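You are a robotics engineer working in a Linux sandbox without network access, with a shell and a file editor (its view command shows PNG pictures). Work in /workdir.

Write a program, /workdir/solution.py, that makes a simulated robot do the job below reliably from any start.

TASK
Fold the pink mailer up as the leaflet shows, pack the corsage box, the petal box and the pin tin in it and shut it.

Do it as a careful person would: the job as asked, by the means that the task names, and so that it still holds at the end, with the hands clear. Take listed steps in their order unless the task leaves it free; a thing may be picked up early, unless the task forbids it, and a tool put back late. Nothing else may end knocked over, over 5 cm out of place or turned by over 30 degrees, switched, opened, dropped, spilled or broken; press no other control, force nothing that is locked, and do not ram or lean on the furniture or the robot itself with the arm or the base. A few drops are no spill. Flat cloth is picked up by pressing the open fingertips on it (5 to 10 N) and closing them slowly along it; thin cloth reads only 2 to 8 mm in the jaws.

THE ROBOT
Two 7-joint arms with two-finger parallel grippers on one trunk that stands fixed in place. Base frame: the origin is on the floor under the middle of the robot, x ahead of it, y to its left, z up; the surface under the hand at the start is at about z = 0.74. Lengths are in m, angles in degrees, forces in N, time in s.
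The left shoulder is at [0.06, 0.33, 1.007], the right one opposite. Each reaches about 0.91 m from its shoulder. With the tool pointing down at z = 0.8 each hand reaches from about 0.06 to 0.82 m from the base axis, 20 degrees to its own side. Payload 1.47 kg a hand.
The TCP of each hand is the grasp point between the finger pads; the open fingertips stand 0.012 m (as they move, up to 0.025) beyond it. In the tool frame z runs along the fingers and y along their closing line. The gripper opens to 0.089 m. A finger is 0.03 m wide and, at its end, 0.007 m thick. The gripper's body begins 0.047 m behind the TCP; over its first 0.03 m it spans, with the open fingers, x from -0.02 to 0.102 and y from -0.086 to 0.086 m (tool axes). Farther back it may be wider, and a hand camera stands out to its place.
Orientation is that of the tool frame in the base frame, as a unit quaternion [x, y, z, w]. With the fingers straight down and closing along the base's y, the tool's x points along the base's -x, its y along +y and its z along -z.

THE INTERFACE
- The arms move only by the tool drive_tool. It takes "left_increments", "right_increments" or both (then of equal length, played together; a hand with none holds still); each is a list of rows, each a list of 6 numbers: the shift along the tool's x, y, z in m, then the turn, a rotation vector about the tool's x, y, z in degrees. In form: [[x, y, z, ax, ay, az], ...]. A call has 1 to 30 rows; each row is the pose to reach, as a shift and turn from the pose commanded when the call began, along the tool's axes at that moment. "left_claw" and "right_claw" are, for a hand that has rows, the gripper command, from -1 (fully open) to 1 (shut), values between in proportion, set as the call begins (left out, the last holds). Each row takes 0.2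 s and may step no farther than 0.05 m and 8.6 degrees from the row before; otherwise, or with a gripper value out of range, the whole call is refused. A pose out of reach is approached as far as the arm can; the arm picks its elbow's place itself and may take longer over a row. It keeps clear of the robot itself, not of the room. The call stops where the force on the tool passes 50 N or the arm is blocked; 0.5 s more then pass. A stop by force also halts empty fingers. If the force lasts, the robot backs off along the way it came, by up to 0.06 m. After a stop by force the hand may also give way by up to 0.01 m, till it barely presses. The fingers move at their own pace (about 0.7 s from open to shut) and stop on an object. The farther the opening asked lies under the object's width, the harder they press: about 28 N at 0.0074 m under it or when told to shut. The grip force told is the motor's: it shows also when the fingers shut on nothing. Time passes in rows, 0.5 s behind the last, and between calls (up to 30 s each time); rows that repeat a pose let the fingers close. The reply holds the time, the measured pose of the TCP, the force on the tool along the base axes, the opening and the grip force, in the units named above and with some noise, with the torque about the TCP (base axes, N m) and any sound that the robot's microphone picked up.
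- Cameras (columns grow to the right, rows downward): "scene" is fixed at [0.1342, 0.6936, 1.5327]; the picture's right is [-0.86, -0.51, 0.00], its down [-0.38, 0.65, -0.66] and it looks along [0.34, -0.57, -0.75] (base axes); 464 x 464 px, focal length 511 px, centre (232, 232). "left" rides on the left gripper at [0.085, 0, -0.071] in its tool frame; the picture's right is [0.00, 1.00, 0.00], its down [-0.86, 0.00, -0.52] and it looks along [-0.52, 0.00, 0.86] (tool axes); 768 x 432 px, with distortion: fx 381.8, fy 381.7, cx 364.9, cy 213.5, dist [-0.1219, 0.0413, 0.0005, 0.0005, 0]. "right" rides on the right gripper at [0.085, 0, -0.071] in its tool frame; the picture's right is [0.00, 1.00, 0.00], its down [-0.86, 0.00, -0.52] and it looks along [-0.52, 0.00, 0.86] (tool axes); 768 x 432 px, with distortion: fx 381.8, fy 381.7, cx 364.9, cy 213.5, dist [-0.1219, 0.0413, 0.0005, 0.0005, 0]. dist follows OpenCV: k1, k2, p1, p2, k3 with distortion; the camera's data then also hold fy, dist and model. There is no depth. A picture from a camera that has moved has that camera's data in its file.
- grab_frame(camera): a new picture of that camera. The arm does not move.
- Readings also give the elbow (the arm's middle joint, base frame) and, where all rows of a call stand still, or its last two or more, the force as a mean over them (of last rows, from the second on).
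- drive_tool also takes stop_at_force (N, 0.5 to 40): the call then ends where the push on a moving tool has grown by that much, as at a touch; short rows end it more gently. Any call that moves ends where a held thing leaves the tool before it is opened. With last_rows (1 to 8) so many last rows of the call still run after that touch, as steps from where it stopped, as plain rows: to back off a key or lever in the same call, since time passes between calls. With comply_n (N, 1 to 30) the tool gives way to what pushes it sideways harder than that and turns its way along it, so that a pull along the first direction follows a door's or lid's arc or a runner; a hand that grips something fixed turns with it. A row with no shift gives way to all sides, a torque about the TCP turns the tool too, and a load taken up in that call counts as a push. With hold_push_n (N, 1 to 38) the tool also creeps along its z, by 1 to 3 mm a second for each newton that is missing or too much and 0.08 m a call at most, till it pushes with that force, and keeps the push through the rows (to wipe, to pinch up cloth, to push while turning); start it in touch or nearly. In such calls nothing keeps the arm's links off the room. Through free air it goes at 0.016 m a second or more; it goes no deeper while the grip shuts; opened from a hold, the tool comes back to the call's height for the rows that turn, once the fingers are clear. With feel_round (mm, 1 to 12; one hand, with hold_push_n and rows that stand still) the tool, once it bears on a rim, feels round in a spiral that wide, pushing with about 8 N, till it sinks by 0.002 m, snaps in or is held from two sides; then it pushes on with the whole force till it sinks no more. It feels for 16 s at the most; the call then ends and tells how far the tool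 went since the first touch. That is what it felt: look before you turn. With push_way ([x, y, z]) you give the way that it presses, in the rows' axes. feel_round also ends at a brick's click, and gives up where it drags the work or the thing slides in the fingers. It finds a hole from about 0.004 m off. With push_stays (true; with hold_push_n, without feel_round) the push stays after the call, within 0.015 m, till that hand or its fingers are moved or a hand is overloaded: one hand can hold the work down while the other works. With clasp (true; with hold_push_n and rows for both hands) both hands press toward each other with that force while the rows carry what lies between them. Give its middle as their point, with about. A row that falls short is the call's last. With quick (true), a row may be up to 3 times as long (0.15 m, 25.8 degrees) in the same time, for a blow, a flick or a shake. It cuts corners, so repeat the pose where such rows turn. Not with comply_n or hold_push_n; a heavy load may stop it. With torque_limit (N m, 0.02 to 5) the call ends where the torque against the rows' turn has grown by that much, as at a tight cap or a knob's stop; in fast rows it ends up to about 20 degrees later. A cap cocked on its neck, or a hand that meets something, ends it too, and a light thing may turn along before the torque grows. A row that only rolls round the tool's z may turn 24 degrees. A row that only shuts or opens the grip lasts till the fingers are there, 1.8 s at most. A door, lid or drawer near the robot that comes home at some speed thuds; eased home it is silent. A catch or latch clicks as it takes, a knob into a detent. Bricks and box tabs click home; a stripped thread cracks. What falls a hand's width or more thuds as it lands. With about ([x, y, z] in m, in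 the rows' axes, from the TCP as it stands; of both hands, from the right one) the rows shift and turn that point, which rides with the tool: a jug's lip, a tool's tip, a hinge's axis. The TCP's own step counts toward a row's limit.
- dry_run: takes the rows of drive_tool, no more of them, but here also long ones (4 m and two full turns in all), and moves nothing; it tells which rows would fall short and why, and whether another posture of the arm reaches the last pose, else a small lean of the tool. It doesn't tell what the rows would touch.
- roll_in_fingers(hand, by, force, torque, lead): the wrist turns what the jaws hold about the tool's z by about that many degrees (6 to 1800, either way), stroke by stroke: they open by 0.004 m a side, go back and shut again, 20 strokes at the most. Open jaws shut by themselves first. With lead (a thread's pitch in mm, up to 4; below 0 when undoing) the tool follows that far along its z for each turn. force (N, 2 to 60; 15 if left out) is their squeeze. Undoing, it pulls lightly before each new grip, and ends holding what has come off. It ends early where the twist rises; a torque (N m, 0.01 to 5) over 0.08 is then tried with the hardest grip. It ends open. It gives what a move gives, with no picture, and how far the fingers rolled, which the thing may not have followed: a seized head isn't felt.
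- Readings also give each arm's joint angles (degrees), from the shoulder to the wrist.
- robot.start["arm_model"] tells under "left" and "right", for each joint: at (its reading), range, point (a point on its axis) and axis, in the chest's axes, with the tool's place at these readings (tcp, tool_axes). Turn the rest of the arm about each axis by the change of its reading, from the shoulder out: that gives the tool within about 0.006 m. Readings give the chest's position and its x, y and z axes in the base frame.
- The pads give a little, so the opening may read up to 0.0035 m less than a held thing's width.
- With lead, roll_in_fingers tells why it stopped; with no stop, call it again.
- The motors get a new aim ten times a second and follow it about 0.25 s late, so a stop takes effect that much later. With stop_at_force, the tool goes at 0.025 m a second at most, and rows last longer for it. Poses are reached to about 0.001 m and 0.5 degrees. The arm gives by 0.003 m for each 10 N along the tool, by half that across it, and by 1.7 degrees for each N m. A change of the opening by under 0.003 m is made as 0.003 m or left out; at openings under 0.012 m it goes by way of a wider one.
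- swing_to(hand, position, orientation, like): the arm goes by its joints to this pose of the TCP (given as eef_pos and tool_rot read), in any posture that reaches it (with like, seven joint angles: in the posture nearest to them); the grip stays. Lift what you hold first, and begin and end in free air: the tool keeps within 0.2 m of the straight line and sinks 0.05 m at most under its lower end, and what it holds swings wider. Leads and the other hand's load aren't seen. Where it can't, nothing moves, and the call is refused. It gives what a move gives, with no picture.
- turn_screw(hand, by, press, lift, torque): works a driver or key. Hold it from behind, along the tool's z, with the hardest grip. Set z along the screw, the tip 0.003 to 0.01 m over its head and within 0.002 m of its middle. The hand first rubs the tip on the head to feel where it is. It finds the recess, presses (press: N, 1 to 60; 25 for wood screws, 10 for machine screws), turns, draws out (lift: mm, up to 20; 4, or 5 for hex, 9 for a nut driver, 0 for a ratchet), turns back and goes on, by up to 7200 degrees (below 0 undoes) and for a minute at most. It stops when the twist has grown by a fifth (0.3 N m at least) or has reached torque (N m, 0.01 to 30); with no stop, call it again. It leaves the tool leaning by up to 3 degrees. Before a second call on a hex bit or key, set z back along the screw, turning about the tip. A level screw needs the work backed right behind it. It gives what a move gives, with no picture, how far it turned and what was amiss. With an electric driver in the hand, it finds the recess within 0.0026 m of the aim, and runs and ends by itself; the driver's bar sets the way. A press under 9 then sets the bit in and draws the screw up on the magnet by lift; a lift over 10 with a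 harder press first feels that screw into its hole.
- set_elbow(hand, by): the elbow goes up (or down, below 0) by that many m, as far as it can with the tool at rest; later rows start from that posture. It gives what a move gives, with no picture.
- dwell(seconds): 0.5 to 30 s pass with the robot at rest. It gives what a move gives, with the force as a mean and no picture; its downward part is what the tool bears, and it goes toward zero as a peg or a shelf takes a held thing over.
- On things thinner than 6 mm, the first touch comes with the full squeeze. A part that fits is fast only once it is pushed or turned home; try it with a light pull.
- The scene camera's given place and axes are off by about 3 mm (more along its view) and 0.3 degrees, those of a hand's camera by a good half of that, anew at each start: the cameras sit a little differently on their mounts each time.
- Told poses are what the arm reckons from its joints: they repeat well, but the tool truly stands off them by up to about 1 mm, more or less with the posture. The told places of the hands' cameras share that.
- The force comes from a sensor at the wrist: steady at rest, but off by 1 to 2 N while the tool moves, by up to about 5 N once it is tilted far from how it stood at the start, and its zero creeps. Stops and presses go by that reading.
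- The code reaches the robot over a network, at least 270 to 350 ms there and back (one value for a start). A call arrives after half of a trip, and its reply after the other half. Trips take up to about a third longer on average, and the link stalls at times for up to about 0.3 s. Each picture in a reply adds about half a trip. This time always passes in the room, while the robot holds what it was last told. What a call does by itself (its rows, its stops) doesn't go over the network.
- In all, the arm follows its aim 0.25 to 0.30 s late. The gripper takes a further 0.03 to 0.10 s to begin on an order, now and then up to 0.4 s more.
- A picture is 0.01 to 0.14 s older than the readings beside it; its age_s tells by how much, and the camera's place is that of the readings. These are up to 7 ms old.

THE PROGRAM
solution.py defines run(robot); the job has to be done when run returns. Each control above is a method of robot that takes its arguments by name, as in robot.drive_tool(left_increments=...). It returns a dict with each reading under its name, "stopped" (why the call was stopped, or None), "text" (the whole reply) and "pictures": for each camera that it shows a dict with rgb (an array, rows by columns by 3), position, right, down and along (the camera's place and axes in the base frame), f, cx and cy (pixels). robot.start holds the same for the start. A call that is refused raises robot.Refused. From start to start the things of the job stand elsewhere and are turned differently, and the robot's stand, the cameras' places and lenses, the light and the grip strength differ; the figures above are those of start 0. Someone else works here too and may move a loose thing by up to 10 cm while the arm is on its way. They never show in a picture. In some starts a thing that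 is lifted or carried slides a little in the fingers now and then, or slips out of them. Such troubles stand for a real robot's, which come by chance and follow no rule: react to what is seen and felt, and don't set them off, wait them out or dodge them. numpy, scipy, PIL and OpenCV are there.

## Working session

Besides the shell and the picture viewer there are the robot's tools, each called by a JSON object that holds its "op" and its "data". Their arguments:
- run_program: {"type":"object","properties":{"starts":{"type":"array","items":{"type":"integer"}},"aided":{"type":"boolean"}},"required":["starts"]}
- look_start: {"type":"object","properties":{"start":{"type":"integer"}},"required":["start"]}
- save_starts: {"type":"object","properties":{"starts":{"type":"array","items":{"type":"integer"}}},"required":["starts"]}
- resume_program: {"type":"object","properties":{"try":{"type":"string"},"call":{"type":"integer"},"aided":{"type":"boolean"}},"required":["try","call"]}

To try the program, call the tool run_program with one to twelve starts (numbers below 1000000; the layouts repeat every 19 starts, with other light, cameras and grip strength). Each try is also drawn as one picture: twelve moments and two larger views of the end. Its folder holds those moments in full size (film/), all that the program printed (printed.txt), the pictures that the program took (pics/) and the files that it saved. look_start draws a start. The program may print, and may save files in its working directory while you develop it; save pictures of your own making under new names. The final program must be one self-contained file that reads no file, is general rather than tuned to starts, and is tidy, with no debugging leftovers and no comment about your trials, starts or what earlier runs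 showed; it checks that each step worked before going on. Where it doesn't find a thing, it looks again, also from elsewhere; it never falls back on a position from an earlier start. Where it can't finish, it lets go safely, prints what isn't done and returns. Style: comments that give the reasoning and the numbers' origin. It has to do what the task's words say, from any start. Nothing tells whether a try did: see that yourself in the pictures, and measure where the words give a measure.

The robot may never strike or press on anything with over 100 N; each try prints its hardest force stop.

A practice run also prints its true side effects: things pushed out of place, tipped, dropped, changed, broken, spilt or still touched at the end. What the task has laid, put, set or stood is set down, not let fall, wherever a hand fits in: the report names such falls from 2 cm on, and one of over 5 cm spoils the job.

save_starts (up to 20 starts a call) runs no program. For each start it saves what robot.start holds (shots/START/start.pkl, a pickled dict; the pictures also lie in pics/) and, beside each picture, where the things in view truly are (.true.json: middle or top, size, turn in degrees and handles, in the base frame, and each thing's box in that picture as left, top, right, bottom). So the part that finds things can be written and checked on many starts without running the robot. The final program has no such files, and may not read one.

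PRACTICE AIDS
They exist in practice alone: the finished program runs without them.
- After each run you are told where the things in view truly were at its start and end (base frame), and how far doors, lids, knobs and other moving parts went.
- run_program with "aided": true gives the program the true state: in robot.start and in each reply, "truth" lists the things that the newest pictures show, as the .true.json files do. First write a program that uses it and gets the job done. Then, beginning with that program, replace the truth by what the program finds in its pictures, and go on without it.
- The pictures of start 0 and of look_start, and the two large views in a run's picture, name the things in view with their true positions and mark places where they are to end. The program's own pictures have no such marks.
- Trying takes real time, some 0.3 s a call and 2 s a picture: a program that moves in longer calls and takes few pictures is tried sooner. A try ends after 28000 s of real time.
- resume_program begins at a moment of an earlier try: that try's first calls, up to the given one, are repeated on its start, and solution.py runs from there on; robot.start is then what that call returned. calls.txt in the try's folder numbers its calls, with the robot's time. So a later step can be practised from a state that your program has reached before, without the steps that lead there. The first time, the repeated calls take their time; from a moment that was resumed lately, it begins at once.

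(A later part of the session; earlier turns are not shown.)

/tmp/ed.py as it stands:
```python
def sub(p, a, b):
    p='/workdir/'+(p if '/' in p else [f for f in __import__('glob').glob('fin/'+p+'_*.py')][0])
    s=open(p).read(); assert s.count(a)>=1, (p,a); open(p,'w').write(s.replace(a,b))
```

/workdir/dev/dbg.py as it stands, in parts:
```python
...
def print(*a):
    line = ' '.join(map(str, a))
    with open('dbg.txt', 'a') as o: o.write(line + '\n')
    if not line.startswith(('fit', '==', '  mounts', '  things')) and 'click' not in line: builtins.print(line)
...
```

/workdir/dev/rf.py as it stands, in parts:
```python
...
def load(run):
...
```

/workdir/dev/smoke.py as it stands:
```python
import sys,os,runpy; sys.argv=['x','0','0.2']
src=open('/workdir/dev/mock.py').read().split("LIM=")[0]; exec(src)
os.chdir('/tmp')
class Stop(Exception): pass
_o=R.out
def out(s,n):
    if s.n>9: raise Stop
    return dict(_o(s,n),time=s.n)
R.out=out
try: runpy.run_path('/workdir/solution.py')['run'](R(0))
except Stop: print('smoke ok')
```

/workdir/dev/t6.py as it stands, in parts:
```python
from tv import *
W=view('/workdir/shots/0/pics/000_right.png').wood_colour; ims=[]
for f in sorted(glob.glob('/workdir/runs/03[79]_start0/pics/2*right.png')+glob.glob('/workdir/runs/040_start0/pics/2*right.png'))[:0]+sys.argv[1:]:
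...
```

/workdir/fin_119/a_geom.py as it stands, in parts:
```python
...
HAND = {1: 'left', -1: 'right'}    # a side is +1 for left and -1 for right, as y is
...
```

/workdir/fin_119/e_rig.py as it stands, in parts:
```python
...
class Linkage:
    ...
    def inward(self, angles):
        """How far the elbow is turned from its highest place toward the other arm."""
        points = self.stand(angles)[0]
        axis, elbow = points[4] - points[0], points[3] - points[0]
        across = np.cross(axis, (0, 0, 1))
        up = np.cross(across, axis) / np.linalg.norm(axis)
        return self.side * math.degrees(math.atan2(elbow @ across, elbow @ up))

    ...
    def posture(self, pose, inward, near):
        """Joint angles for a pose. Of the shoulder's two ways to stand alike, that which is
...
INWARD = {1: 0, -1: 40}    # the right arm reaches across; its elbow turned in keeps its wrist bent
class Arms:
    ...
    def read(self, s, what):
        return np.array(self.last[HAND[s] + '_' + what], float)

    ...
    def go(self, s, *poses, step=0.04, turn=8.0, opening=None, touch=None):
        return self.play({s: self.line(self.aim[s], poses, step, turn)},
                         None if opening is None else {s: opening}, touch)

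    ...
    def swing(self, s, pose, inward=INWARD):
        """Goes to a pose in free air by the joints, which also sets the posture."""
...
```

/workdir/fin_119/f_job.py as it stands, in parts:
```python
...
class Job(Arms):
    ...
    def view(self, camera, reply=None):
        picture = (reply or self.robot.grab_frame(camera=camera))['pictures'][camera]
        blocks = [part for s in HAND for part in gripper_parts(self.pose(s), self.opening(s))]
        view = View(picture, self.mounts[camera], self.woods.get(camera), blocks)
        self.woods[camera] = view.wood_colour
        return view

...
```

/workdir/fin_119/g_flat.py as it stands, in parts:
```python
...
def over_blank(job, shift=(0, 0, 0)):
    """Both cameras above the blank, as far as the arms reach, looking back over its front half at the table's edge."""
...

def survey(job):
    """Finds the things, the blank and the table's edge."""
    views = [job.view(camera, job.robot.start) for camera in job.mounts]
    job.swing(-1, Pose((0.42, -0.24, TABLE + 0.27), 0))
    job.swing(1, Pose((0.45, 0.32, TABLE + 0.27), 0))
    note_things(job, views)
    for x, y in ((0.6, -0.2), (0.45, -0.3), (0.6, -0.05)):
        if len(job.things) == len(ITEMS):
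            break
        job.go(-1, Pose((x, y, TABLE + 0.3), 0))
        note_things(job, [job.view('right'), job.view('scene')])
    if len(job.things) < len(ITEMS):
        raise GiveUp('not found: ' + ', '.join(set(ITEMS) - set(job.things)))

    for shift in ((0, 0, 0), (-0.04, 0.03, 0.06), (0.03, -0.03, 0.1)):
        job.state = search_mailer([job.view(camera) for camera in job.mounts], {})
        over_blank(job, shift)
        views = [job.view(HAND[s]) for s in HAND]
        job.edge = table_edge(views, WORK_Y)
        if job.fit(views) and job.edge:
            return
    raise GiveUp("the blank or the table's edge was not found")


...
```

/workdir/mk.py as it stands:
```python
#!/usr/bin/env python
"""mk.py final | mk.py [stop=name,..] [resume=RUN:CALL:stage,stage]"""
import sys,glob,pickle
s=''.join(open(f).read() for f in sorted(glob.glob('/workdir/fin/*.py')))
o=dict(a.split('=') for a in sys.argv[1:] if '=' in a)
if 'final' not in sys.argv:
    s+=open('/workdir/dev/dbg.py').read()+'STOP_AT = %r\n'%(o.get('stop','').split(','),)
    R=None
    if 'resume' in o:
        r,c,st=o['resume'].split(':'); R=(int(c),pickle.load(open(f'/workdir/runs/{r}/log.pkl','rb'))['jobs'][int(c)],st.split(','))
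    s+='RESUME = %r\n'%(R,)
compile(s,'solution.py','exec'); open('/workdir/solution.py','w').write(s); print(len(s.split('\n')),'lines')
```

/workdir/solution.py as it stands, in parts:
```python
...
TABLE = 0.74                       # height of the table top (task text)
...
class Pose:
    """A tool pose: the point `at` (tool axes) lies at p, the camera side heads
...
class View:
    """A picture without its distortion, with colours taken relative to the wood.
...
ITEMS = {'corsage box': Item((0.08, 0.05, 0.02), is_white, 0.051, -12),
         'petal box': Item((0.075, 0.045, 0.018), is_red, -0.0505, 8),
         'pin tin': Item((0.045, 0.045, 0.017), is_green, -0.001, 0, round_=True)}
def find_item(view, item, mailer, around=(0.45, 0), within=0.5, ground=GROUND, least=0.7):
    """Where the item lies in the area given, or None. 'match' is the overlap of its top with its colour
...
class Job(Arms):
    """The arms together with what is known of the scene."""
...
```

```bash
cd /workdir && sed -n '124,145p;160,228p' fin/e_rig.py; python - <<'E'
import glob
src=''.join(open(f).read() for f in sorted(glob.glob('fin/*.py')))
src+='''

def run(robot):
    job = Job(robot)
    ready = {1: Pose((0.45, 0.32, TABLE + 0.27), 0), -1: Pose((0.42, -0.24, TABLE + 0.27), 0)}
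    for s in (-1, 1, -1):
        q = job.read(s, 'joint angles')
        print(s, np.round(q), 'inward', round(job.linkage[s].inward(q)), 'like', np.round(job.linkage[s].posture(ready[s], INWARD[s], q)))
        try:
            job.swing(s, ready[s]); print('  ok', np.round(job.read(s, 'joint angles')))
        except Hitch as h: print('  ', h)
'''
open('solution.py','w').write(src)
E
```

```text
    def call(self, control, **arguments):
        try:
            self.last = getattr(self.robot, control)(**arguments)
        except self.robot.Refused as refusal:
            raise Hitch('%s was refused: %s' % (control, refusal))
        self.clicks += sum(line.count('click') for line in self.last['text'].split('\n') if line.startswith('heard'))

    def line(self, start, poses, step=0.04, turn=8.0):
        """Rows from start through the poses, none longer than step (m) and turn (degrees)."""
        rows = []
        for a, b in zip([start, *poses], poses):
            n = max(1, math.ceil(np.linalg.norm(b.tcp - a.tcp) / step), math.ceil(abs(b.az - a.az) / turn))
            while True:
                part = [a.toward(b, k / n) for k in range(n + 1)]
                if all(np.linalg.norm(u.tcp - v.tcp) <= step + 1e-6 and turn_between(u.R, v.R) <= turn + 1e-3
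                       for u, v in zip(part, part[1:])):
                    break
                n += 1
            rows += part[1:]
        return rows

        return max(count(), 2)

    def play(self, paths, openings=None, touch=None, **options):
        """Plays each hand's rows together. Returns whether the touch asked for was felt."""
        n = max(map(len, paths.values()))
        paths, misses = {s: list(rows) + [rows[-1]] * (n - len(rows)) for s, rows in paths.items()}, 0
        while any(paths.values()):
            n = self.rows_clear_of_wall(paths[-1][:30]) if -1 in paths else 30
            arguments = {'stop_at_force': touch} if touch else dict(options)
            for s, rows in paths.items():
                c = self.aim[s]
                arguments[HAND[s] + '_increments'] = [
                    np.r_[(b.tcp - c.tcp) @ c.R, Rot.from_matrix(c.R.T @ b.R).as_rotvec(degrees=True)].tolist()
                    for b in rows[:n]]
                if openings and s in openings:
                    arguments[HAND[s] + '_claw'] = float(np.clip(1 - 2 * openings[s] / 0.0889, -1, 1))
            self.call('drive_tool', **arguments)
            stop = self.last['stopped'] or ''
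            short = re.search(r'out of reach.*?row (\d+).*', self.last['text'])
            row = re.search(r'row (\d+)', stop) or short
            n = int(row.group(1)) if row else n
            asked = {s: rows[:n][-1] for s, rows in paths.items()}
            self.aim.update(asked)
            paths = {s: rows[n:] for s, rows in paths.items()}
            if not stop and not short:
                continue
            for s in paths:
                self.sync(s)
            if 'as much as was asked' in stop:
                return True
            if stop:
                raise (Slip if 'left the tool' in stop else Hitch)(stop)
            # A row missed by a hair does no harm: go on from where the arm got to.
            misses += 1
            if misses > 3 or any(np.linalg.norm(self.aim[s].tcp - asked[s].tcp) > 0.012 for s in paths):
                raise Hitch(short.group(0))
            paths = {s: [self.aim[s].toward(row, 0.5) for row in rows[:1]] + rows for s, rows in paths.items()}
        return False

    def go(self, s, *poses, step=0.04, turn=8.0, opening=None, touch=None):
        return self.play({s: self.line(self.aim[s], poses, step, turn)},
                         None if opening is None else {s: opening}, touch)

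    def both(self, left, right, step=0.04, openings=None):
        self.play({1: self.line(self.aim[1], left, step), -1: self.line(self.aim[-1], right, step)}, openings)

    def grip(self, s, opening, pose=None):
        """Sets the opening and waits for it. Narrowing on a fold lets the card slide
        between the pads, which the robot takes for a loss; nothing is lost then."""
        for _ in range(3):
            try:
                self.play({s: self.line(self.aim[s], [pose]) + [pose] * 2 if pose else [self.aim[s]]}, {s: opening})
                break
            except Slip:
                continue
        return self.opening(s)

    def pinch(self, s, what, most=0.0055):
        """Shuts on one layer of card, which reads 3 mm less the give of the pads."""
        if not 0.0012 < self.grip(s, 0) < most:
            raise Hitch('the fingers did not find the %s' % what)

    def release(self, s, opening, *away, step=0.04):
        """Opens, gives the fingers 0.8 s, then leaves."""
        try:
            self.play({s: [self.aim[s]] * 4 + self.line(self.aim[s], away, step)}, {s: opening})
        except Slip:
            self.go(s, *away, step=step, opening=opening)
```

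{"op": "run_program", "data": {"starts": [168], "aided": true}}

```text
start 168: the program ran to its end; ended at 8 s after 3 calls; force stops 0; side effects: none; picture: runs/122_start168/film.png
truly, at the start (base frame, m): pink mailer middle [0.447, 0.142, 0.741], turned -112.0 degrees; corsage box middle [0.571, -0.187, 0.756], turned -1.0 degrees; pink mailer inside top [0.45, 0.141, 0.743], turned -112.0 degrees; petal box middle [0.569, -0.272, 0.755], turned -1.0 degrees; pin tin middle [0.567, -0.357, 0.754], turned -1.0 degrees; pink mailer back wall middle [0.533, 0.107, 0.741], turned to -0.0 degrees (shut 90.0, open 0.0); pink mailer right outer wall middle [0.397, 0.017, 0.741], turned to 0.0 degrees (shut 90.0, open 0.0); pink mailer right back ear middle [0.484, -0.01, 0.741], turned to 0.0 degrees (shut 90.0, open 0.0); pink mailer right wall top middle [0.384, -0.016, 0.741], turned to 0.0 degrees (shut 90.0, open 0.0); pink mailer front wall middle [0.361, 0.177, 0.741], turned to 0.0 degrees (shut 90.0, open 0.0); pink mailer right front ear middle [0.314, 0.058, 0.741], turned to -0.0 degrees (shut 90.0, open 0.0); pink mailer right inner wall middle [0.371, -0.047, 0.741], turned to 0.0 degrees (shut 90.0, open 0.0); pink mailer lid middle [0.618, 0.074, 0.741], turned to 0.0 degrees (shut 90.0, open 0.0); pink mailer right lid wing middle [0.576, -0.034, 0.741], turned to 0.0 degrees (shut 90.0, open 0.0); pink mailer left outer wall middle [0.497, 0.267, 0.741], turned to 0.0 degrees (shut 90.0, open 0.0); pink mailer left back ear middle [0.579, 0.226, 0.741], turned to 0.0 degrees (shut 90.0, open 0.0)
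truly, at the end (base frame, m): pink mailer middle [0.447, 0.142, 0.741], turned -112.0 degrees; corsage box middle [0.571, -0.187, 0.756], turned -1.0 degrees; pink mailer inside top [0.45, 0.141, 0.743], turned -112.0 degrees; petal box middle [0.569, -0.272, 0.755], turned -1.0 degrees; pin tin middle [0.567, -0.357, 0.754], turned -1.0 degrees; pink mailer left front ear middle [0.409, 0.294, 0.741], turned to -0.0 degrees (shut 90.0, open 0.0); pink mailer left wall top middle [0.51, 0.3, 0.741], turned to 0.0 degrees (shut 90.0, open 0.0); pink mailer left outer wall middle [0.497, 0.267, 0.741], turned to 0.0 degrees (shut 90.0, open 0.0); pink mailer left inner wall middle [0.522, 0.332, 0.741], turned to 0.0 degrees (shut 90.0, open 0.0); order board middle [0.569, -0.272, 0.743], turned -1.0 degrees; pink mailer left back ear middle [0.579, 0.226, 0.741], turned to 0.0 degrees (shut 90.0, open 0.0); pink mailer front wall middle [0.361, 0.177, 0.741], turned to 0.0 degrees (shut 90.0, open 0.0); pink mailer right inner wall middle [0.371, -0.047, 0.741], turned to 0.0 degrees (shut 90.0, open 0.0); pink mailer right wall top middle [0.384, -0.016, 0.741], turned to 0.0 degrees (shut 90.0, open 0.0); pink mailer back wall middle [0.533, 0.107, 0.741], turned to -0.0 degrees (shut 90.0, open 0.0); pink mailer right back ear middle [0.484, -0.01, 0.741], turned to 0.0 degrees (shut 90.0, open 0.0)
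truly, parts that move: pink mailer back wall turns from 90 (shut) to 0 (open) degrees: -0 at the start, -0 to -0 on the way, -0 at the end; pink mailer right outer wall turns from 90 (shut) to 0 (open) degrees: 0 at the start, 0 to 0 on the way, 0 at the end; pink mailer right back ear turns from 90 (shut) to 0 (open) degrees: 0 at the start, 0 to 0 on the way, 0 at the end; pink mailer right wall top turns from 90 (shut) to 0 (open) degrees: 0 at the start, 0 to 0 on the way, 0 at the end; pink mailer front wall turns from 90 (shut) to 0 (open) degrees: 0 at the start, 0 to 0 on the way, 0 at the end; pink mailer right front ear turns from 90 (shut) to 0 (open) degrees: -0 at the start, -0 to -0 on the way, -0 at the end; pink mailer right inner wall turns from 90 (shut) to 0 (open) degrees: 0 at the start, 0 to 0 on the way, 0 at the end; pink mailer lid turns from 90 (shut) to 0 (open) degrees: 0 at the start, 0 to 0 on the way, 0 at the end
-1 [  74.  -44.  -41.  123.  -27.   92. -139.] inward -46 like [ 127.   39. -127.  128.   30.   79.  -14.]
   swing_to was refused: it found no way there; nothing moved
1 [  28.   -2.    3.  115.    0.   67. -148.] inward 0 like [  1. -17.  -0. 127.  -0.  70.   1.]
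  ok [  3. -17.  -1. 127.  -0.  70.   2.]
-1 [  74.  -44.  -41.  123.  -27.   92. -139.] inward -46 like [ 127.   39. -127.  128.   30.   79.  -14.]
  ok [ 125.   41. -126.  128.   32.   80.  -15.]
```

```bash
cd /workdir && python - <<'E'
exec(open('/tmp/ed.py').read())
sub('g','''def survey(job):
    """Finds the things, the blank and the table's edge."""
    views = [job.view(camera, job.robot.start) for camera in job.mounts]
    job.swing(-1, Pose((0.42, -0.24, TABLE + 0.27), 0))
    job.swing(1, Pose((0.45, 0.32, TABLE + 0.27), 0))
''','''def get_ready(job):
    """Sets both arms' postures. A swing is refused while the other arm is in its way:
    the hand then goes there along rows, and the swing is asked for again once both are apart."""
    ready = {1: Pose((0.45, 0.32, TABLE + 0.27), 0), -1: Pose((0.42, -0.24, TABLE + 0.27), 0)}
    for s in (1, -1, 1, -1):
        if s in ready:
            try:
                job.swing(s, ready[s])
                del ready[s]
            except Hitch:
                job.go(s, ready[s])


def survey(job):
    """Finds the things, the blank and the table's edge."""
    views = [job.view(camera, job.robot.start) for camera in job.mounts]
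    get_ready(job)
''')
sub('g','''        over_blank(job, shift)
        views = [job.view(HAND[s]) for s in HAND]
        job.edge =''','''        with suppress(Hitch):         # hands that fall short still give a view
            over_blank(job, shift)
        views = [job.view(HAND[s]) for s in HAND]
        job.edge =''')
E
head -32 fin/a_geom.py; for r in 120_start169 120_start175; do ls runs/$r/pics | grep right.png | tail -22 | sed 's/_right.png//' | tr '\n' ' '; echo; done
```

```text
"""Folds the pink mailer, packs the three things in it and shuts it.

The mailer is modelled as hinged panels. After each step the model is fitted to the hand
cameras' pictures, which gives the box's place for the next step and shows whether the
fold took. A step that did not work is tried again from what the pictures then show.
"""
import math
import re

import cv2
import numpy as np
from scipy.spatial.transform import Rotation as Rot

TABLE = 0.74                       # height of the table top (task text)
HAND = {1: 'left', -1: 'right'}    # a side is +1 for left and -1 for right, as y is
SIDE = {1: 'L', -1: 'R'}


# ---------------------------------------------------------------- geometry

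def V(*a):
    return np.array(a, float)


def cs(degrees):
    return V(math.cos(math.radians(degrees)), math.sin(math.radians(degrees)))


def spin(axis, degrees):
    return cv2.Rodrigues(np.asarray(axis, float) * math.radians(degrees))[0]


157 164 183 193 200 213 221 242 248 270 278 291 295 308 312 324 328 341 349 384 399 409 
214 221 234 241 261 268 289 297 310 314 327 331 340 347 352 356 359 371 378 413 428 436 
```

```bash
cd /workdir && python - <<'E'
exec(open('/tmp/ed.py').read())
sub('a','import re\n','import re\nfrom contextlib import suppress\n')
E
python - <<'E'
from PIL import Image,ImageDraw
L=[(169,295),(169,308),(169,312),(169,324),(175,340),(175,352),(175,356),(175,359)]
im=Image.new('RGB',(384*4,216*2))
for i,(s,n) in enumerate(L):
    a=Image.open(f'/workdir/runs/120_start{s}/pics/{n}_right.png').resize((384,216)); ImageDraw.Draw(a).text((4,4),f'{s} {n}',fill='yellow'); im.paste(a,(384*(i%4),216*(i//4)))
im.save('/tmp/a.png')
E
```

```text
(no output)
```

View /tmp/a.png

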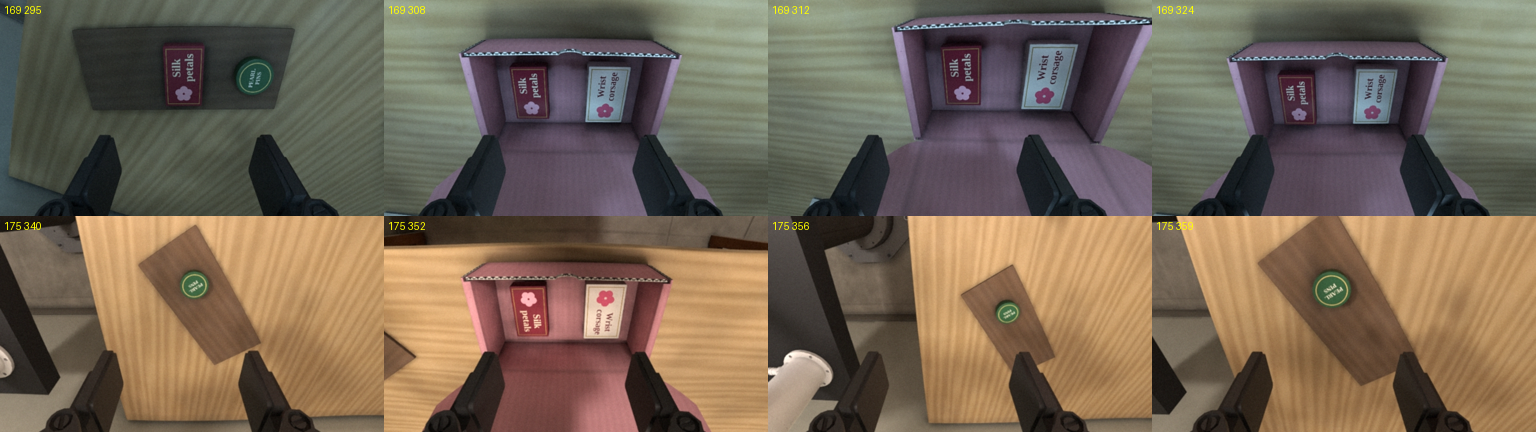

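```bash
cd /workdir && python - <<'E'
import glob,json
exec(''.join(open(f).read() for f in sorted(glob.glob('fin/*.py'))))
from PIL import Image
wood=None
for n in (297,314,331,340,359):
    p=f'runs/120_start175/pics/{n}_right'; pic=json.load(open(p+'.json')); pic['rgb']=np.array(Image.open(p+'.png').convert('RGB'))
    v=View(pic,np.zeros(6),wood,[]); wood=v.wood_colour
    f=find_item(v,ITEMS['pin tin'],{}); print(n,f and (round(f['x'],3),round(f['y'],3),round(f['match'],2)),pic['position'])
E
python mk.py final && python dev/smoke.py; awk 'length>125' solution.py; cp solution.py solution_123.py; cp -r fin fin_123
```

```text
297 (np.float64(0.519), np.float64(-0.134), np.float64(0.98)) [0.6885, -0.2299, 0.9728]
314 (np.float64(0.518), np.float64(-0.134), np.float64(0.97)) [0.641, -0.1591, 0.9725]
331 (np.float64(0.52), np.float64(-0.136), np.float64(0.95)) [0.5221, -0.0482, 0.9727]
340 (np.float64(0.541), np.float64(-0.159), np.float64(0.95)) [0.5206, -0.0509, 1.0501]
359 (np.float64(0.541), np.float64(-0.159), np.float64(0.95)) [0.5442, -0.0728, 0.9729]
2008 lines
Stopped: the blank or the table's edge was not found. Not done: finding the things, folding the mailer, packing, shutting the mailer.
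```

{"op": "run_program", "data": {"starts": [168,177,178,179,180,181,182,183,184,185]}}

```text
start 168: the program ran to its end; ended at 832 s after 421 calls; force stops 0; side effects: none; picture: runs/123_start168/film.png
truly, at the start (base frame, m): pink mailer middle [0.447, 0.142, 0.741], turned -112.0 degrees; corsage box middle [0.571, -0.187, 0.756], turned -1.0 degrees; pink mailer inside top [0.45, 0.141, 0.743], turned -112.0 degrees; petal box middle [0.569, -0.272, 0.755], turned -1.0 degrees; pin tin middle [0.567, -0.357, 0.754], turned -1.0 degrees; pink mailer back wall middle [0.533, 0.107, 0.741], turned to -0.0 degrees (shut 90.0, open 0.0); pink mailer right outer wall middle [0.397, 0.017, 0.741], turned to 0.0 degrees (shut 90.0, open 0.0); pink mailer right back ear middle [0.484, -0.01, 0.741], turned to 0.0 degrees (shut 90.0, open 0.0); pink mailer right wall top middle [0.384, -0.016, 0.741], turned to 0.0 degrees (shut 90.0, open 0.0); pink mailer front wall middle [0.361, 0.177, 0.741], turned to 0.0 degrees (shut 90.0, open 0.0); pink mailer right front ear middle [0.314, 0.058, 0.741], turned to -0.0 degrees (shut 90.0, open 0.0); pink mailer right inner wall middle [0.371, -0.047, 0.741], turned to 0.0 degrees (shut 90.0, open 0.0); pink mailer lid middle [0.618, 0.074, 0.741], turned to 0.0 degrees (shut 90.0, open 0.0); pink mailer right lid wing middle [0.576, -0.034, 0.741], turned to 0.0 degrees (shut 90.0, open 0.0); pink mailer left outer wall middle [0.497, 0.267, 0.741], turned to 0.0 degrees (shut 90.0, open 0.0); pink mailer left back ear middle [0.579, 0.226, 0.741], turned to 0.0 degrees (shut 90.0, open 0.0)
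truly, at the end (base frame, m): pink mailer middle [0.444, 0.207, 0.741], turned -90.0 degrees; pink mailer left wall top middle [0.444, 0.307, 0.804], turned to 93.1 degrees (shut 90.0, open 0.0); pink mailer left outer wall middle [0.444, 0.311, 0.773], turned to 89.6 degrees (shut 90.0, open 0.0); pink mailer left lid wing middle [0.445, 0.299, 0.779], turned to 89.0 degrees (shut 90.0, open 0.0); pink mailer left inner wall middle [0.444, 0.303, 0.773], turned to 86.3 degrees (shut 90.0, open 0.0); pink mailer right wall top middle [0.444, 0.107, 0.804], turned to 91.8 degrees (shut 90.0, open 0.0); pink mailer lid middle [0.445, 0.207, 0.802], turned to 91.5 degrees (shut 90.0, open 0.0); pink mailer right outer wall middle [0.444, 0.103, 0.773], turned to 89.6 degrees (shut 90.0, open 0.0); pink mailer back wall middle [0.505, 0.207, 0.773], turned to 90.7 degrees (shut 90.0, open 0.0); pink mailer tuck flap middle [0.385, 0.207, 0.772], turned to 88.1 degrees (shut 90.0, open 0.0); pink mailer front wall middle [0.382, 0.207, 0.773], turned to 89.7 degrees (shut 90.0, open 0.0); pink mailer right inner wall middle [0.444, 0.111, 0.773], turned to 87.5 degrees (shut 90.0, open 0.0); pink mailer right lid wing middle [0.445, 0.12, 0.779], turned to 103.2 degrees (shut 90.0, open 0.0); order board middle [0.569, -0.272, 0.743], turned -1.0 degrees
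truly, parts that move: pink mailer back wall turns from 90 (shut) to 0 (open) degrees: -0 at the start, -0.1 to 163.2 on the way, 90.7 at the end; pink mailer right outer wall turns from 90 (shut) to 0 (open) degrees: 0 at the start, -0.5 to 90.4 on the way, 89.6 at the end; pink mailer right back ear turns from 90 (shut) to 0 (open) degrees: 0 at the start, -40.9 to 155.6 on the way, 89.6 at the end; pink mailer right wall top turns from 90 (shut) to 0 (open) degrees: 0 at the start, 0 to 99 on the way, 91.8 at the end; pink mailer front wall turns from 90 (shut) to 0 (open) degrees: 0 at the start, 0 to 161.4 on the way, 89.7 at the end; pink mailer right front ear turns from 90 (shut) to 0 (open) degrees: -0 at the start, -78.7 to 164.5 on the way, 89.5 at the end; pink mailer right inner wall turns from 90 (shut) to 0 (open) degrees: 0 at the start, 0 to 108.1 on the way, 87.5 at the end; pink mailer lid turns from 90 (shut) to 0 (open) degrees: 0 at the start, -78.1 to 91.5 on the way, 91.5 at the end
folding the left ears: trying again
folding the left ears: trying again
packing the corsage box: stopped in row 7 (right hand): the held thing left the tool; the commanded pose is now the measured one; looking again
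packing the corsage box: trying again
packing the petal box: stopped in row 4 (right hand): the held thing left the tool; the commanded pose is now the measured one; looking again
packing the petal box: trying again
The mailer is folded, packed and shut.

start 177: the program ran to its end; ended at 725 s after 348 calls; force stops 0; side effects: none; picture: runs/123_start177/film.png
truly, at the start (base frame, m): pink mailer middle [0.49, 0.278, 0.741], turned -69.0 degrees; corsage box middle [0.573, -0.177, 0.756], turned -133.0 degrees; pink mailer inside top [0.494, 0.28, 0.743], turned -69.0 degrees; petal box middle [0.511, -0.119, 0.755], turned -133.0 degrees; pin tin middle [0.449, -0.061, 0.754], turned -133.0 degrees; pink mailer front wall middle [0.404, 0.246, 0.741], turned to 0.0 degrees (shut 90.0, open 0.0); order board middle [0.511, -0.119, 0.743], turned -133.0 degrees; pink mailer back wall middle [0.577, 0.311, 0.741], turned to -0.0 degrees (shut 90.0, open 0.0); pink mailer right outer wall middle [0.538, 0.152, 0.741], turned to 0.0 degrees (shut 90.0, open 0.0); pink mailer right front ear middle [0.45, 0.127, 0.741], turned to -0.0 degrees (shut 90.0, open 0.0); pink mailer left outer wall middle [0.442, 0.405, 0.741], turned to 0.0 degrees (shut 90.0, open 0.0); pink mailer right wall top middle [0.551, 0.12, 0.741], turned to 0.0 degrees (shut 90.0, open 0.0); pink mailer right back ear middle [0.621, 0.192, 0.741], turned to 0.0 degrees (shut 90.0, open 0.0); pink mailer left front ear middle [0.359, 0.365, 0.741], turned to -0.0 degrees (shut 90.0, open 0.0); pink mailer left back ear middle [0.531, 0.43, 0.741], turned to 0.0 degrees (shut 90.0, open 0.0); pink mailer left wall top middle [0.43, 0.437, 0.741], turned to 0.0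 degrees (shut 90.0, open 0.0)
truly, at the end (base frame, m): pink mailer middle [0.448, 0.209, 0.741], turned -91.0 degrees; pink mailer left wall top middle [0.449, 0.309, 0.804], turned to 91.8 degrees (shut 90.0, open 0.0); pink mailer left outer wall middle [0.449, 0.312, 0.773], turned to 89.6 degrees (shut 90.0, open 0.0); pink mailer left lid wing middle [0.45, 0.301, 0.779], turned to 89.3 degrees (shut 90.0, open 0.0); pink mailer left inner wall middle [0.449, 0.305, 0.773], turned to 87.6 degrees (shut 90.0, open 0.0); pink mailer right wall top middle [0.446, 0.108, 0.804], turned to 92.3 degrees (shut 90.0, open 0.0); pink mailer lid middle [0.449, 0.209, 0.802], turned to 91.5 degrees (shut 90.0, open 0.0); pink mailer back wall middle [0.509, 0.208, 0.773], turned to 90.7 degrees (shut 90.0, open 0.0); pink mailer right outer wall middle [0.446, 0.105, 0.773], turned to 89.6 degrees (shut 90.0, open 0.0); pink mailer tuck flap middle [0.389, 0.209, 0.772], turned to 88.1 degrees (shut 90.0, open 0.0); pink mailer front wall middle [0.386, 0.209, 0.773], turned to 89.7 degrees (shut 90.0, open 0.0); pink mailer right inner wall middle [0.446, 0.112, 0.773], turned to 87.1 degrees (shut 90.0, open 0.0); pink mailer right lid wing middle [0.447, 0.122, 0.779], turned to 103.2 degrees (shut 90.0, open 0.0); order board middle [0.511, -0.119, 0.743], turned -133.0 degrees
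truly, parts that move: pink mailer front wall turns from 90 (shut) to 0 (open) degrees: 0 at the start, 0 to 161 on the way, 89.7 at the end; pink mailer back wall turns from 90 (shut) to 0 (open) degrees: -0 at the start, -0.1 to 159.6 on the way, 90.7 at the end; pink mailer right outer wall turns from 90 (shut) to 0 (open) degrees: 0 at the start, -0.1 to 90.4 on the way, 89.6 at the end; pink mailer right front ear turns from 90 (shut) to 0 (open) degrees: -0 at the start, -77.2 to 168.8 on the way, 89.5 at the end; pink mailer left outer wall turns from 90 (shut) to 0 (open) degrees: 0 at the start, 0 to 90.4 on the way, 89.6 at the end; pink mailer right wall top turns from 90 (shut) to 0 (open) degrees: 0 at the start, 0 to 98.9 on the way, 92.3 at the end; pink mailer right back ear turns from 90 (shut) to 0 (open) degrees: 0 at the start, -33 to 155.9 on the way, 89.6 at the end; pink mailer left front ear turns from 90 (shut) to 0 (open) degrees: -0 at the start, -77.2 to 165.1 on the way, 89.5 at the end
folding the right ears: trying again
The mailer is folded, packed and shut.

start 178: the program ran to its end; ended at 738 s after 357 calls; force stops 0; side effects: none; picture: runs/123_start178/film.png
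truly, at the start (base frame, m): pink mailer middle [0.369, 0.181, 0.741], turned -90.0 degrees; corsage box middle [0.267, -0.149, 0.756], turned 84.0 degrees; pink mailer inside top [0.373, 0.181, 0.743], turned -90.0 degrees; petal box middle [0.351, -0.158, 0.755], turned 84.0 degrees; pin tin middle [0.436, -0.167, 0.754], turned 84.0 degrees; order board middle [0.351, -0.158, 0.743], turned 84.0 degrees; pink mailer right inner wall middle [0.369, -0.023, 0.741], turned to 0.0 degrees (shut 90.0, open 0.0); pink mailer back wall middle [0.463, 0.181, 0.741], turned to -0.0 degrees (shut 90.0, open 0.0); pink mailer right wall top middle [0.369, 0.011, 0.741], turned to 0.0 degrees (shut 90.0, open 0.0); pink mailer left back ear middle [0.462, 0.308, 0.741], turned to 0.0 degrees (shut 90.0, open 0.0); pink mailer left outer wall middle [0.37, 0.316, 0.741], turned to 0.0 degrees (shut 90.0, open 0.0); pink mailer lid middle [0.554, 0.18, 0.741], turned to -0.0 degrees (shut 90.0, open 0.0); pink mailer right back ear middle [0.461, 0.053, 0.741], turned to 0.0 degrees (shut 90.0, open 0.0); pink mailer front wall middle [0.277, 0.181, 0.741], turned to 0.0 degrees (shut 90.0, open 0.0); pink mailer right outer wall middle [0.369, 0.046, 0.741], turned to 0.0 degrees (shut 90.0, open 0.0); pink mailer left wall top middle [0.37, 0.351, 0.741], turned to 0.0 degrees (shut 90.0, open 0.0)
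truly, at the end (base frame, m): pink mailer left wall top middle [0.443, 0.307, 0.804], turned to 91.2 degrees (shut 90.0, open 0.0); pink mailer left outer wall middle [0.442, 0.311, 0.773], turned to 89.6 degrees (shut 90.0, open 0.0); pink mailer left lid wing middle [0.444, 0.299, 0.779], turned to 89.0 degrees (shut 90.0, open 0.0); pink mailer left inner wall middle [0.443, 0.303, 0.773], turned to 88.1 degrees (shut 90.0, open 0.0); pink mailer right wall top middle [0.45, 0.107, 0.804], turned to 92.5 degrees (shut 90.0, open 0.0); pink mailer lid middle [0.447, 0.207, 0.802], turned to 91.5 degrees (shut 90.0, open 0.0); pink mailer right outer wall middle [0.451, 0.104, 0.773], turned to 89.6 degrees (shut 90.0, open 0.0); pink mailer back wall middle [0.508, 0.21, 0.773], turned to 90.7 degrees (shut 90.0, open 0.0); pink mailer tuck flap middle [0.388, 0.205, 0.772], turned to 88.1 degrees (shut 90.0, open 0.0); pink mailer front wall middle [0.385, 0.205, 0.773], turned to 89.7 degrees (shut 90.0, open 0.0); pink mailer right inner wall middle [0.45, 0.111, 0.773], turned to 86.8 degrees (shut 90.0, open 0.0); pink mailer right lid wing middle [0.451, 0.121, 0.779], turned to 103.2 degrees (shut 90.0, open 0.0); order board middle [0.351, -0.158, 0.743], turned 84.0 degrees; mailer leaflet middle [0.839, 0.329, 0.873], turned -107.0 degrees
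truly, parts that move: pink mailer right inner wall turns from 90 (shut) to 0 (open) degrees: 0 at the start, 0 to 108.3 on the way, 86.8 at the end; pink mailer back wall turns from 90 (shut) to 0 (open) degrees: -0 at the start, -0.2 to 160.4 on the way, 90.7 at the end; pink mailer right wall top turns from 90 (shut) to 0 (open) degrees: 0 at the start, 0 to 98.7 on the way, 92.5 at the end; pink mailer left back ear turns from 90 (shut) to 0 (open) degrees: 0 at the start, -68.2 to 157.9 on the way, 89.5 at the end; pink mailer left outer wall turns from 90 (shut) to 0 (open) degrees: 0 at the start, 0 to 90.5 on the way, 89.6 at the end; pink mailer lid turns from 90 (shut) to 0 (open) degrees: -0 at the start, -75 to 91.5 on the way, 91.5 at the end; pink mailer right back ear turns from 90 (shut) to 0 (open) degrees: 0 at the start, -33.5 to 156.8 on the way, 89.6 at the end; pink mailer front wall turns from 90 (shut) to 0 (open) degrees: 0 at the start, 0 to 161.5 on the way, 89.7 at the end
folding the left ears: trying again
The mailer is folded, packed and shut.

start 179: the program ran to its end; ended at 759 s after 375 calls; force stops 0; side effects: none; picture: runs/123_start179/film.png
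truly, at the start (base frame, m): pink mailer middle [0.438, 0.255, 0.741], turned -103.0 degrees; corsage box middle [0.511, 0.004, 0.756], turned 34.0 degrees; pink mailer inside top [0.442, 0.254, 0.743], turned -103.0 degrees; petal box middle [0.559, -0.066, 0.755], turned 34.0 degrees; pin tin middle [0.607, -0.137, 0.754], turned 34.0 degrees; pink mailer front wall middle [0.347, 0.276, 0.741], turned to 0.0 degrees (shut 90.0, open 0.0); pink mailer right inner wall middle [0.392, 0.056, 0.741], turned to 0.0 degrees (shut 90.0, open 0.0); pink mailer right outer wall middle [0.408, 0.123, 0.741], turned to 0.0 degrees (shut 90.0, open 0.0); pink mailer right front ear middle [0.32, 0.151, 0.741], turned to -0.0 degrees (shut 90.0, open 0.0); pink mailer back wall middle [0.529, 0.234, 0.741], turned to -0.0 degrees (shut 90.0, open 0.0); pink mailer right wall top middle [0.4, 0.089, 0.741], turned to 0.0 degrees (shut 90.0, open 0.0); order board middle [0.559, -0.066, 0.743], turned 34.0 degrees; pink mailer right back ear middle [0.499, 0.11, 0.741], turned to 0.0 degrees (shut 90.0, open 0.0); pink mailer left outer wall middle [0.468, 0.386, 0.741], turned to 0.0 degrees (shut 90.0, open 0.0); pink mailer left front ear middle [0.377, 0.4, 0.741], turned to -0.0 degrees (shut 90.0, open 0.0); pink mailer left back ear middle [0.556, 0.359, 0.741], turned to 0.0 degrees (shut 90.0, open 0.0)
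truly, at the end (base frame, m): pink mailer middle [0.443, 0.209, 0.741], turned -89.0 degrees; pink mailer left wall top middle [0.442, 0.309, 0.804], turned to 91.0 degrees (shut 90.0, open 0.0); pink mailer left outer wall middle [0.442, 0.313, 0.773], turned to 89.6 degrees (shut 90.0, open 0.0); pink mailer left lid wing middle [0.442, 0.302, 0.779], turned to 89.0 degrees (shut 90.0, open 0.0); pink mailer left inner wall middle [0.442, 0.306, 0.773], turned to 88.4 degrees (shut 90.0, open 0.0); pink mailer right wall top middle [0.444, 0.109, 0.805], turned to 89.0 degrees (shut 90.0, open 0.0); pink mailer lid middle [0.443, 0.209, 0.802], turned to 91.5 degrees (shut 90.0, open 0.0); pink mailer tuck flap middle [0.384, 0.209, 0.772], turned to 88.1 degrees (shut 90.0, open 0.0); pink mailer back wall middle [0.504, 0.21, 0.773], turned to 90.7 degrees (shut 90.0, open 0.0); pink mailer front wall middle [0.381, 0.209, 0.773], turned to 89.7 degrees (shut 90.0, open 0.0); pink mailer right outer wall middle [0.444, 0.106, 0.773], turned to 89.6 degrees (shut 90.0, open 0.0); pink mailer right inner wall middle [0.444, 0.113, 0.774], turned to 90.3 degrees (shut 90.0, open 0.0); pink mailer right lid wing middle [0.444, 0.123, 0.779], turned to 103.2 degrees (shut 90.0, open 0.0); order board middle [0.559, -0.066, 0.743], turned 34.0 degrees
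truly, parts that move: pink mailer front wall turns from 90 (shut) to 0 (open) degrees: 0 at the start, 0 to 159.7 on the way, 89.7 at the end; pink mailer right inner wall turns from 90 (shut) to 0 (open) degrees: 0 at the start, 0 to 109.3 on the way, 90.3 at the end; pink mailer right outer wall turns from 90 (shut) to 0 (open) degrees: 0 at the start, 0 to 90.4 on the way, 89.6 at the end; pink mailer right front ear turns from 90 (shut) to 0 (open) degrees: -0 at the start, -72.9 to 162.8 on the way, 89.5 at the end; pink mailer back wall turns from 90 (shut) to 0 (open) degrees: -0 at the start, -0.1 to 163 on the way, 90.7 at the end; pink mailer right wall top turns from 90 (shut) to 0 (open) degrees: 0 at the start, 0 to 98.7 on the way, 89 at the end; pink mailer right back ear turns from 90 (shut) to 0 (open) degrees: 0 at the start, -40.3 to 155.7 on the way, 89.5 at the end; pink mailer left outer wall turns from 90 (shut) to 0 (open) degrees: 0 at the start, 0 to 90.4 on the way, 89.6 at the end
The mailer is folded, packed and shut.

start 180: the program ran to its end; ended at 206 s after 123 calls; force stops 0; side effects: none; picture: runs/123_start180/film.png
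truly, at the start (base frame, m): pink mailer middle [0.525, 0.245, 0.741], turned -57.0 degrees; corsage box middle [0.56, -0.264, 0.756], turned -139.0 degrees; pink mailer inside top [0.528, 0.247, 0.743], turned -57.0 degrees; petal box middle [0.504, -0.2, 0.755], turned -139.0 degrees; pin tin middle [0.449, -0.136, 0.754], turned -139.0 degrees; pink mailer front wall middle [0.447, 0.195, 0.741], turned to 0.0 degrees (shut 90.0, open 0.0); order board middle [0.504, -0.2, 0.743], turned -139.0 degrees; pink mailer right front ear middle [0.518, 0.088, 0.741], turned to -0.0 degrees (shut 90.0, open 0.0); pink mailer left front ear middle [0.378, 0.302, 0.741], turned to -0.0 degrees (shut 90.0, open 0.0); pink mailer right outer wall middle [0.599, 0.132, 0.741], turned to 0.0 degrees (shut 90.0, open 0.0); pink mailer left outer wall middle [0.451, 0.358, 0.741], turned to 0.0 degrees (shut 90.0, open 0.0); pink mailer right wall top middle [0.618, 0.103, 0.741], turned to 0.0 degrees (shut 90.0, open 0.0); pink mailer left wall top middle [0.432, 0.387, 0.741], turned to 0.0 degrees (shut 90.0, open 0.0); pink mailer back wall middle [0.603, 0.296, 0.741], turned to -0.0 degrees (shut 90.0, open 0.0); pink mailer right inner wall middle [0.636, 0.074, 0.741], turned to 0.0 degrees (shut 90.0, open 0.0); pink mailer left inner wall middle [0.413, 0.416, 0.741], turned to 0.0 degrees (shut 90.0, open 0.0)
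truly, at the end (base frame, m): pink mailer middle [0.446, 0.197, 0.742], turned -89.0 degrees; corsage box middle [0.56, -0.264, 0.756], turned -139.0 degrees; pink mailer inside top [0.45, 0.197, 0.743], turned -89.0 degrees; petal box middle [0.504, -0.2, 0.755], turned -139.0 degrees; pin tin middle [0.449, -0.136, 0.754], turned -139.0 degrees; pink mailer left inner wall middle [0.442, 0.401, 0.742], turned to -0.0 degrees (shut 90.0, open 0.0); pink mailer right inner wall middle [0.45, -0.008, 0.742], turned to 0.0 degrees (shut 90.0, open 0.0); pink mailer left wall top middle [0.442, 0.366, 0.742], turned to 0.4 degrees (shut 90.0, open 0.0); pink mailer right wall top middle [0.449, 0.027, 0.742], turned to 0.4 degrees (shut 90.0, open 0.0); order board middle [0.504, -0.2, 0.743], turned -139.0 degrees; pink mailer left front ear middle [0.357, 0.322, 0.759], turned to 0.0 degrees (shut 90.0, open 0.0); pink mailer right front ear middle [0.362, 0.067, 0.759], turned to 0.0 degrees (shut 90.0, open 0.0); pink mailer left outer wall middle [0.443, 0.331, 0.742], turned to 0.0 degrees (shut 90.0, open 0.0); pink mailer right outer wall middle [0.449, 0.062, 0.742], turned to 0.0 degrees (shut 90.0, open 0.0); pink mailer left back ear middle [0.535, 0.326, 0.742], turned to 0.3 degrees (shut 90.0, open 0.0); pink mailer right back ear middle [0.54, 0.071, 0.742], turned to 0.1 degrees (shut 90.0, open 0.0)
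truly, parts that move: pink mailer front wall turns from 90 (shut) to 0 (open) degrees: 0 at the start, 0 to 87.7 on the way, 35.6 at the end; pink mailer right front ear turns from 90 (shut) to 0 (open) degrees: -0 at the start, -0 to -0 on the way, 0 at the end; pink mailer left front ear turns from 90 (shut) to 0 (open) degrees: -0 at the start, -0 to -0 on the way, 0 at the end; pink mailer right outer wall turns from 90 (shut) to 0 (open) degrees: 0 at the start, 0 to 0 on the way, 0 at the end; pink mailer left outer wall turns from 90 (shut) to 0 (open) degrees: 0 at the start, 0 to 0.3 on the way, 0 at the end; pink mailer right wall top turns from 90 (shut) to 0 (open) degrees: 0 at the start, 0 to 0.5 on the way, 0.4 at the end; pink mailer left wall top turns from 90 (shut) to 0 (open) degrees: 0 at the start, 0 to 0.4 on the way, 0.4 at the end; pink mailer back wall turns from 90 (shut) to 0 (open) degrees: -0 at the start, -0.1 to 3.1 on the way, -0.1 at the end
folding the back wall: the fingers did not find the front wall; looking again
folding the back wall: trying again
folding the back wall: the fingers did not find the front wall; looking again
folding the back wall: trying again
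folding the back wall: the fingers did not find the front wall; looking again
folding the back wall: trying again
folding the back wall: the fingers did not find the front wall; looking again
Stopped: folding the back wall did not work. Not done: folding the mailer, packing, shutting the mailer.

start 181: the program ran to its end; ended at 706 s after 346 calls; force stops 0; side effects: none; picture: runs/123_start181/film.png
truly, at the start (base frame, m): pink mailer middle [0.427, 0.19, 0.741], turned -58.0 degrees; corsage box middle [0.413, -0.169, 0.756], turned 106.0 degrees; pink mailer inside top [0.43, 0.192, 0.743], turned -58.0 degrees; petal box middle [0.495, -0.146, 0.755], turned 106.0 degrees; pin tin middle [0.576, -0.123, 0.754], turned 106.0 degrees; order board middle [0.495, -0.146, 0.743], turned 106.0 degrees; pink mailer right inner wall middle [0.534, 0.016, 0.741], turned to 0.0 degrees (shut 90.0, open 0.0); pink mailer right wall top middle [0.516, 0.045, 0.741], turned to 0.0 degrees (shut 90.0, open 0.0); pink mailer right front ear middle [0.416, 0.033, 0.741], turned to -0.0 degrees (shut 90.0, open 0.0); pink mailer front wall middle [0.348, 0.141, 0.741], turned to 0.0 degrees (shut 90.0, open 0.0); pink mailer back wall middle [0.506, 0.239, 0.741], turned to -0.0 degrees (shut 90.0, open 0.0); pink mailer right outer wall middle [0.498, 0.075, 0.741], turned to 0.0 degrees (shut 90.0, open 0.0); pink mailer left outer wall middle [0.356, 0.304, 0.741], turned to 0.0 degrees (shut 90.0, open 0.0); pink mailer left front ear middle [0.282, 0.25, 0.741], turned to -0.0 degrees (shut 90.0, open 0.0); pink mailer left back ear middle [0.437, 0.346, 0.741], turned to 0.0 degrees (shut 90.0, open 0.0); pink mailer left wall top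 middle [0.337, 0.334, 0.741], turned to 0.0 degrees (shut 90.0, open 0.0)
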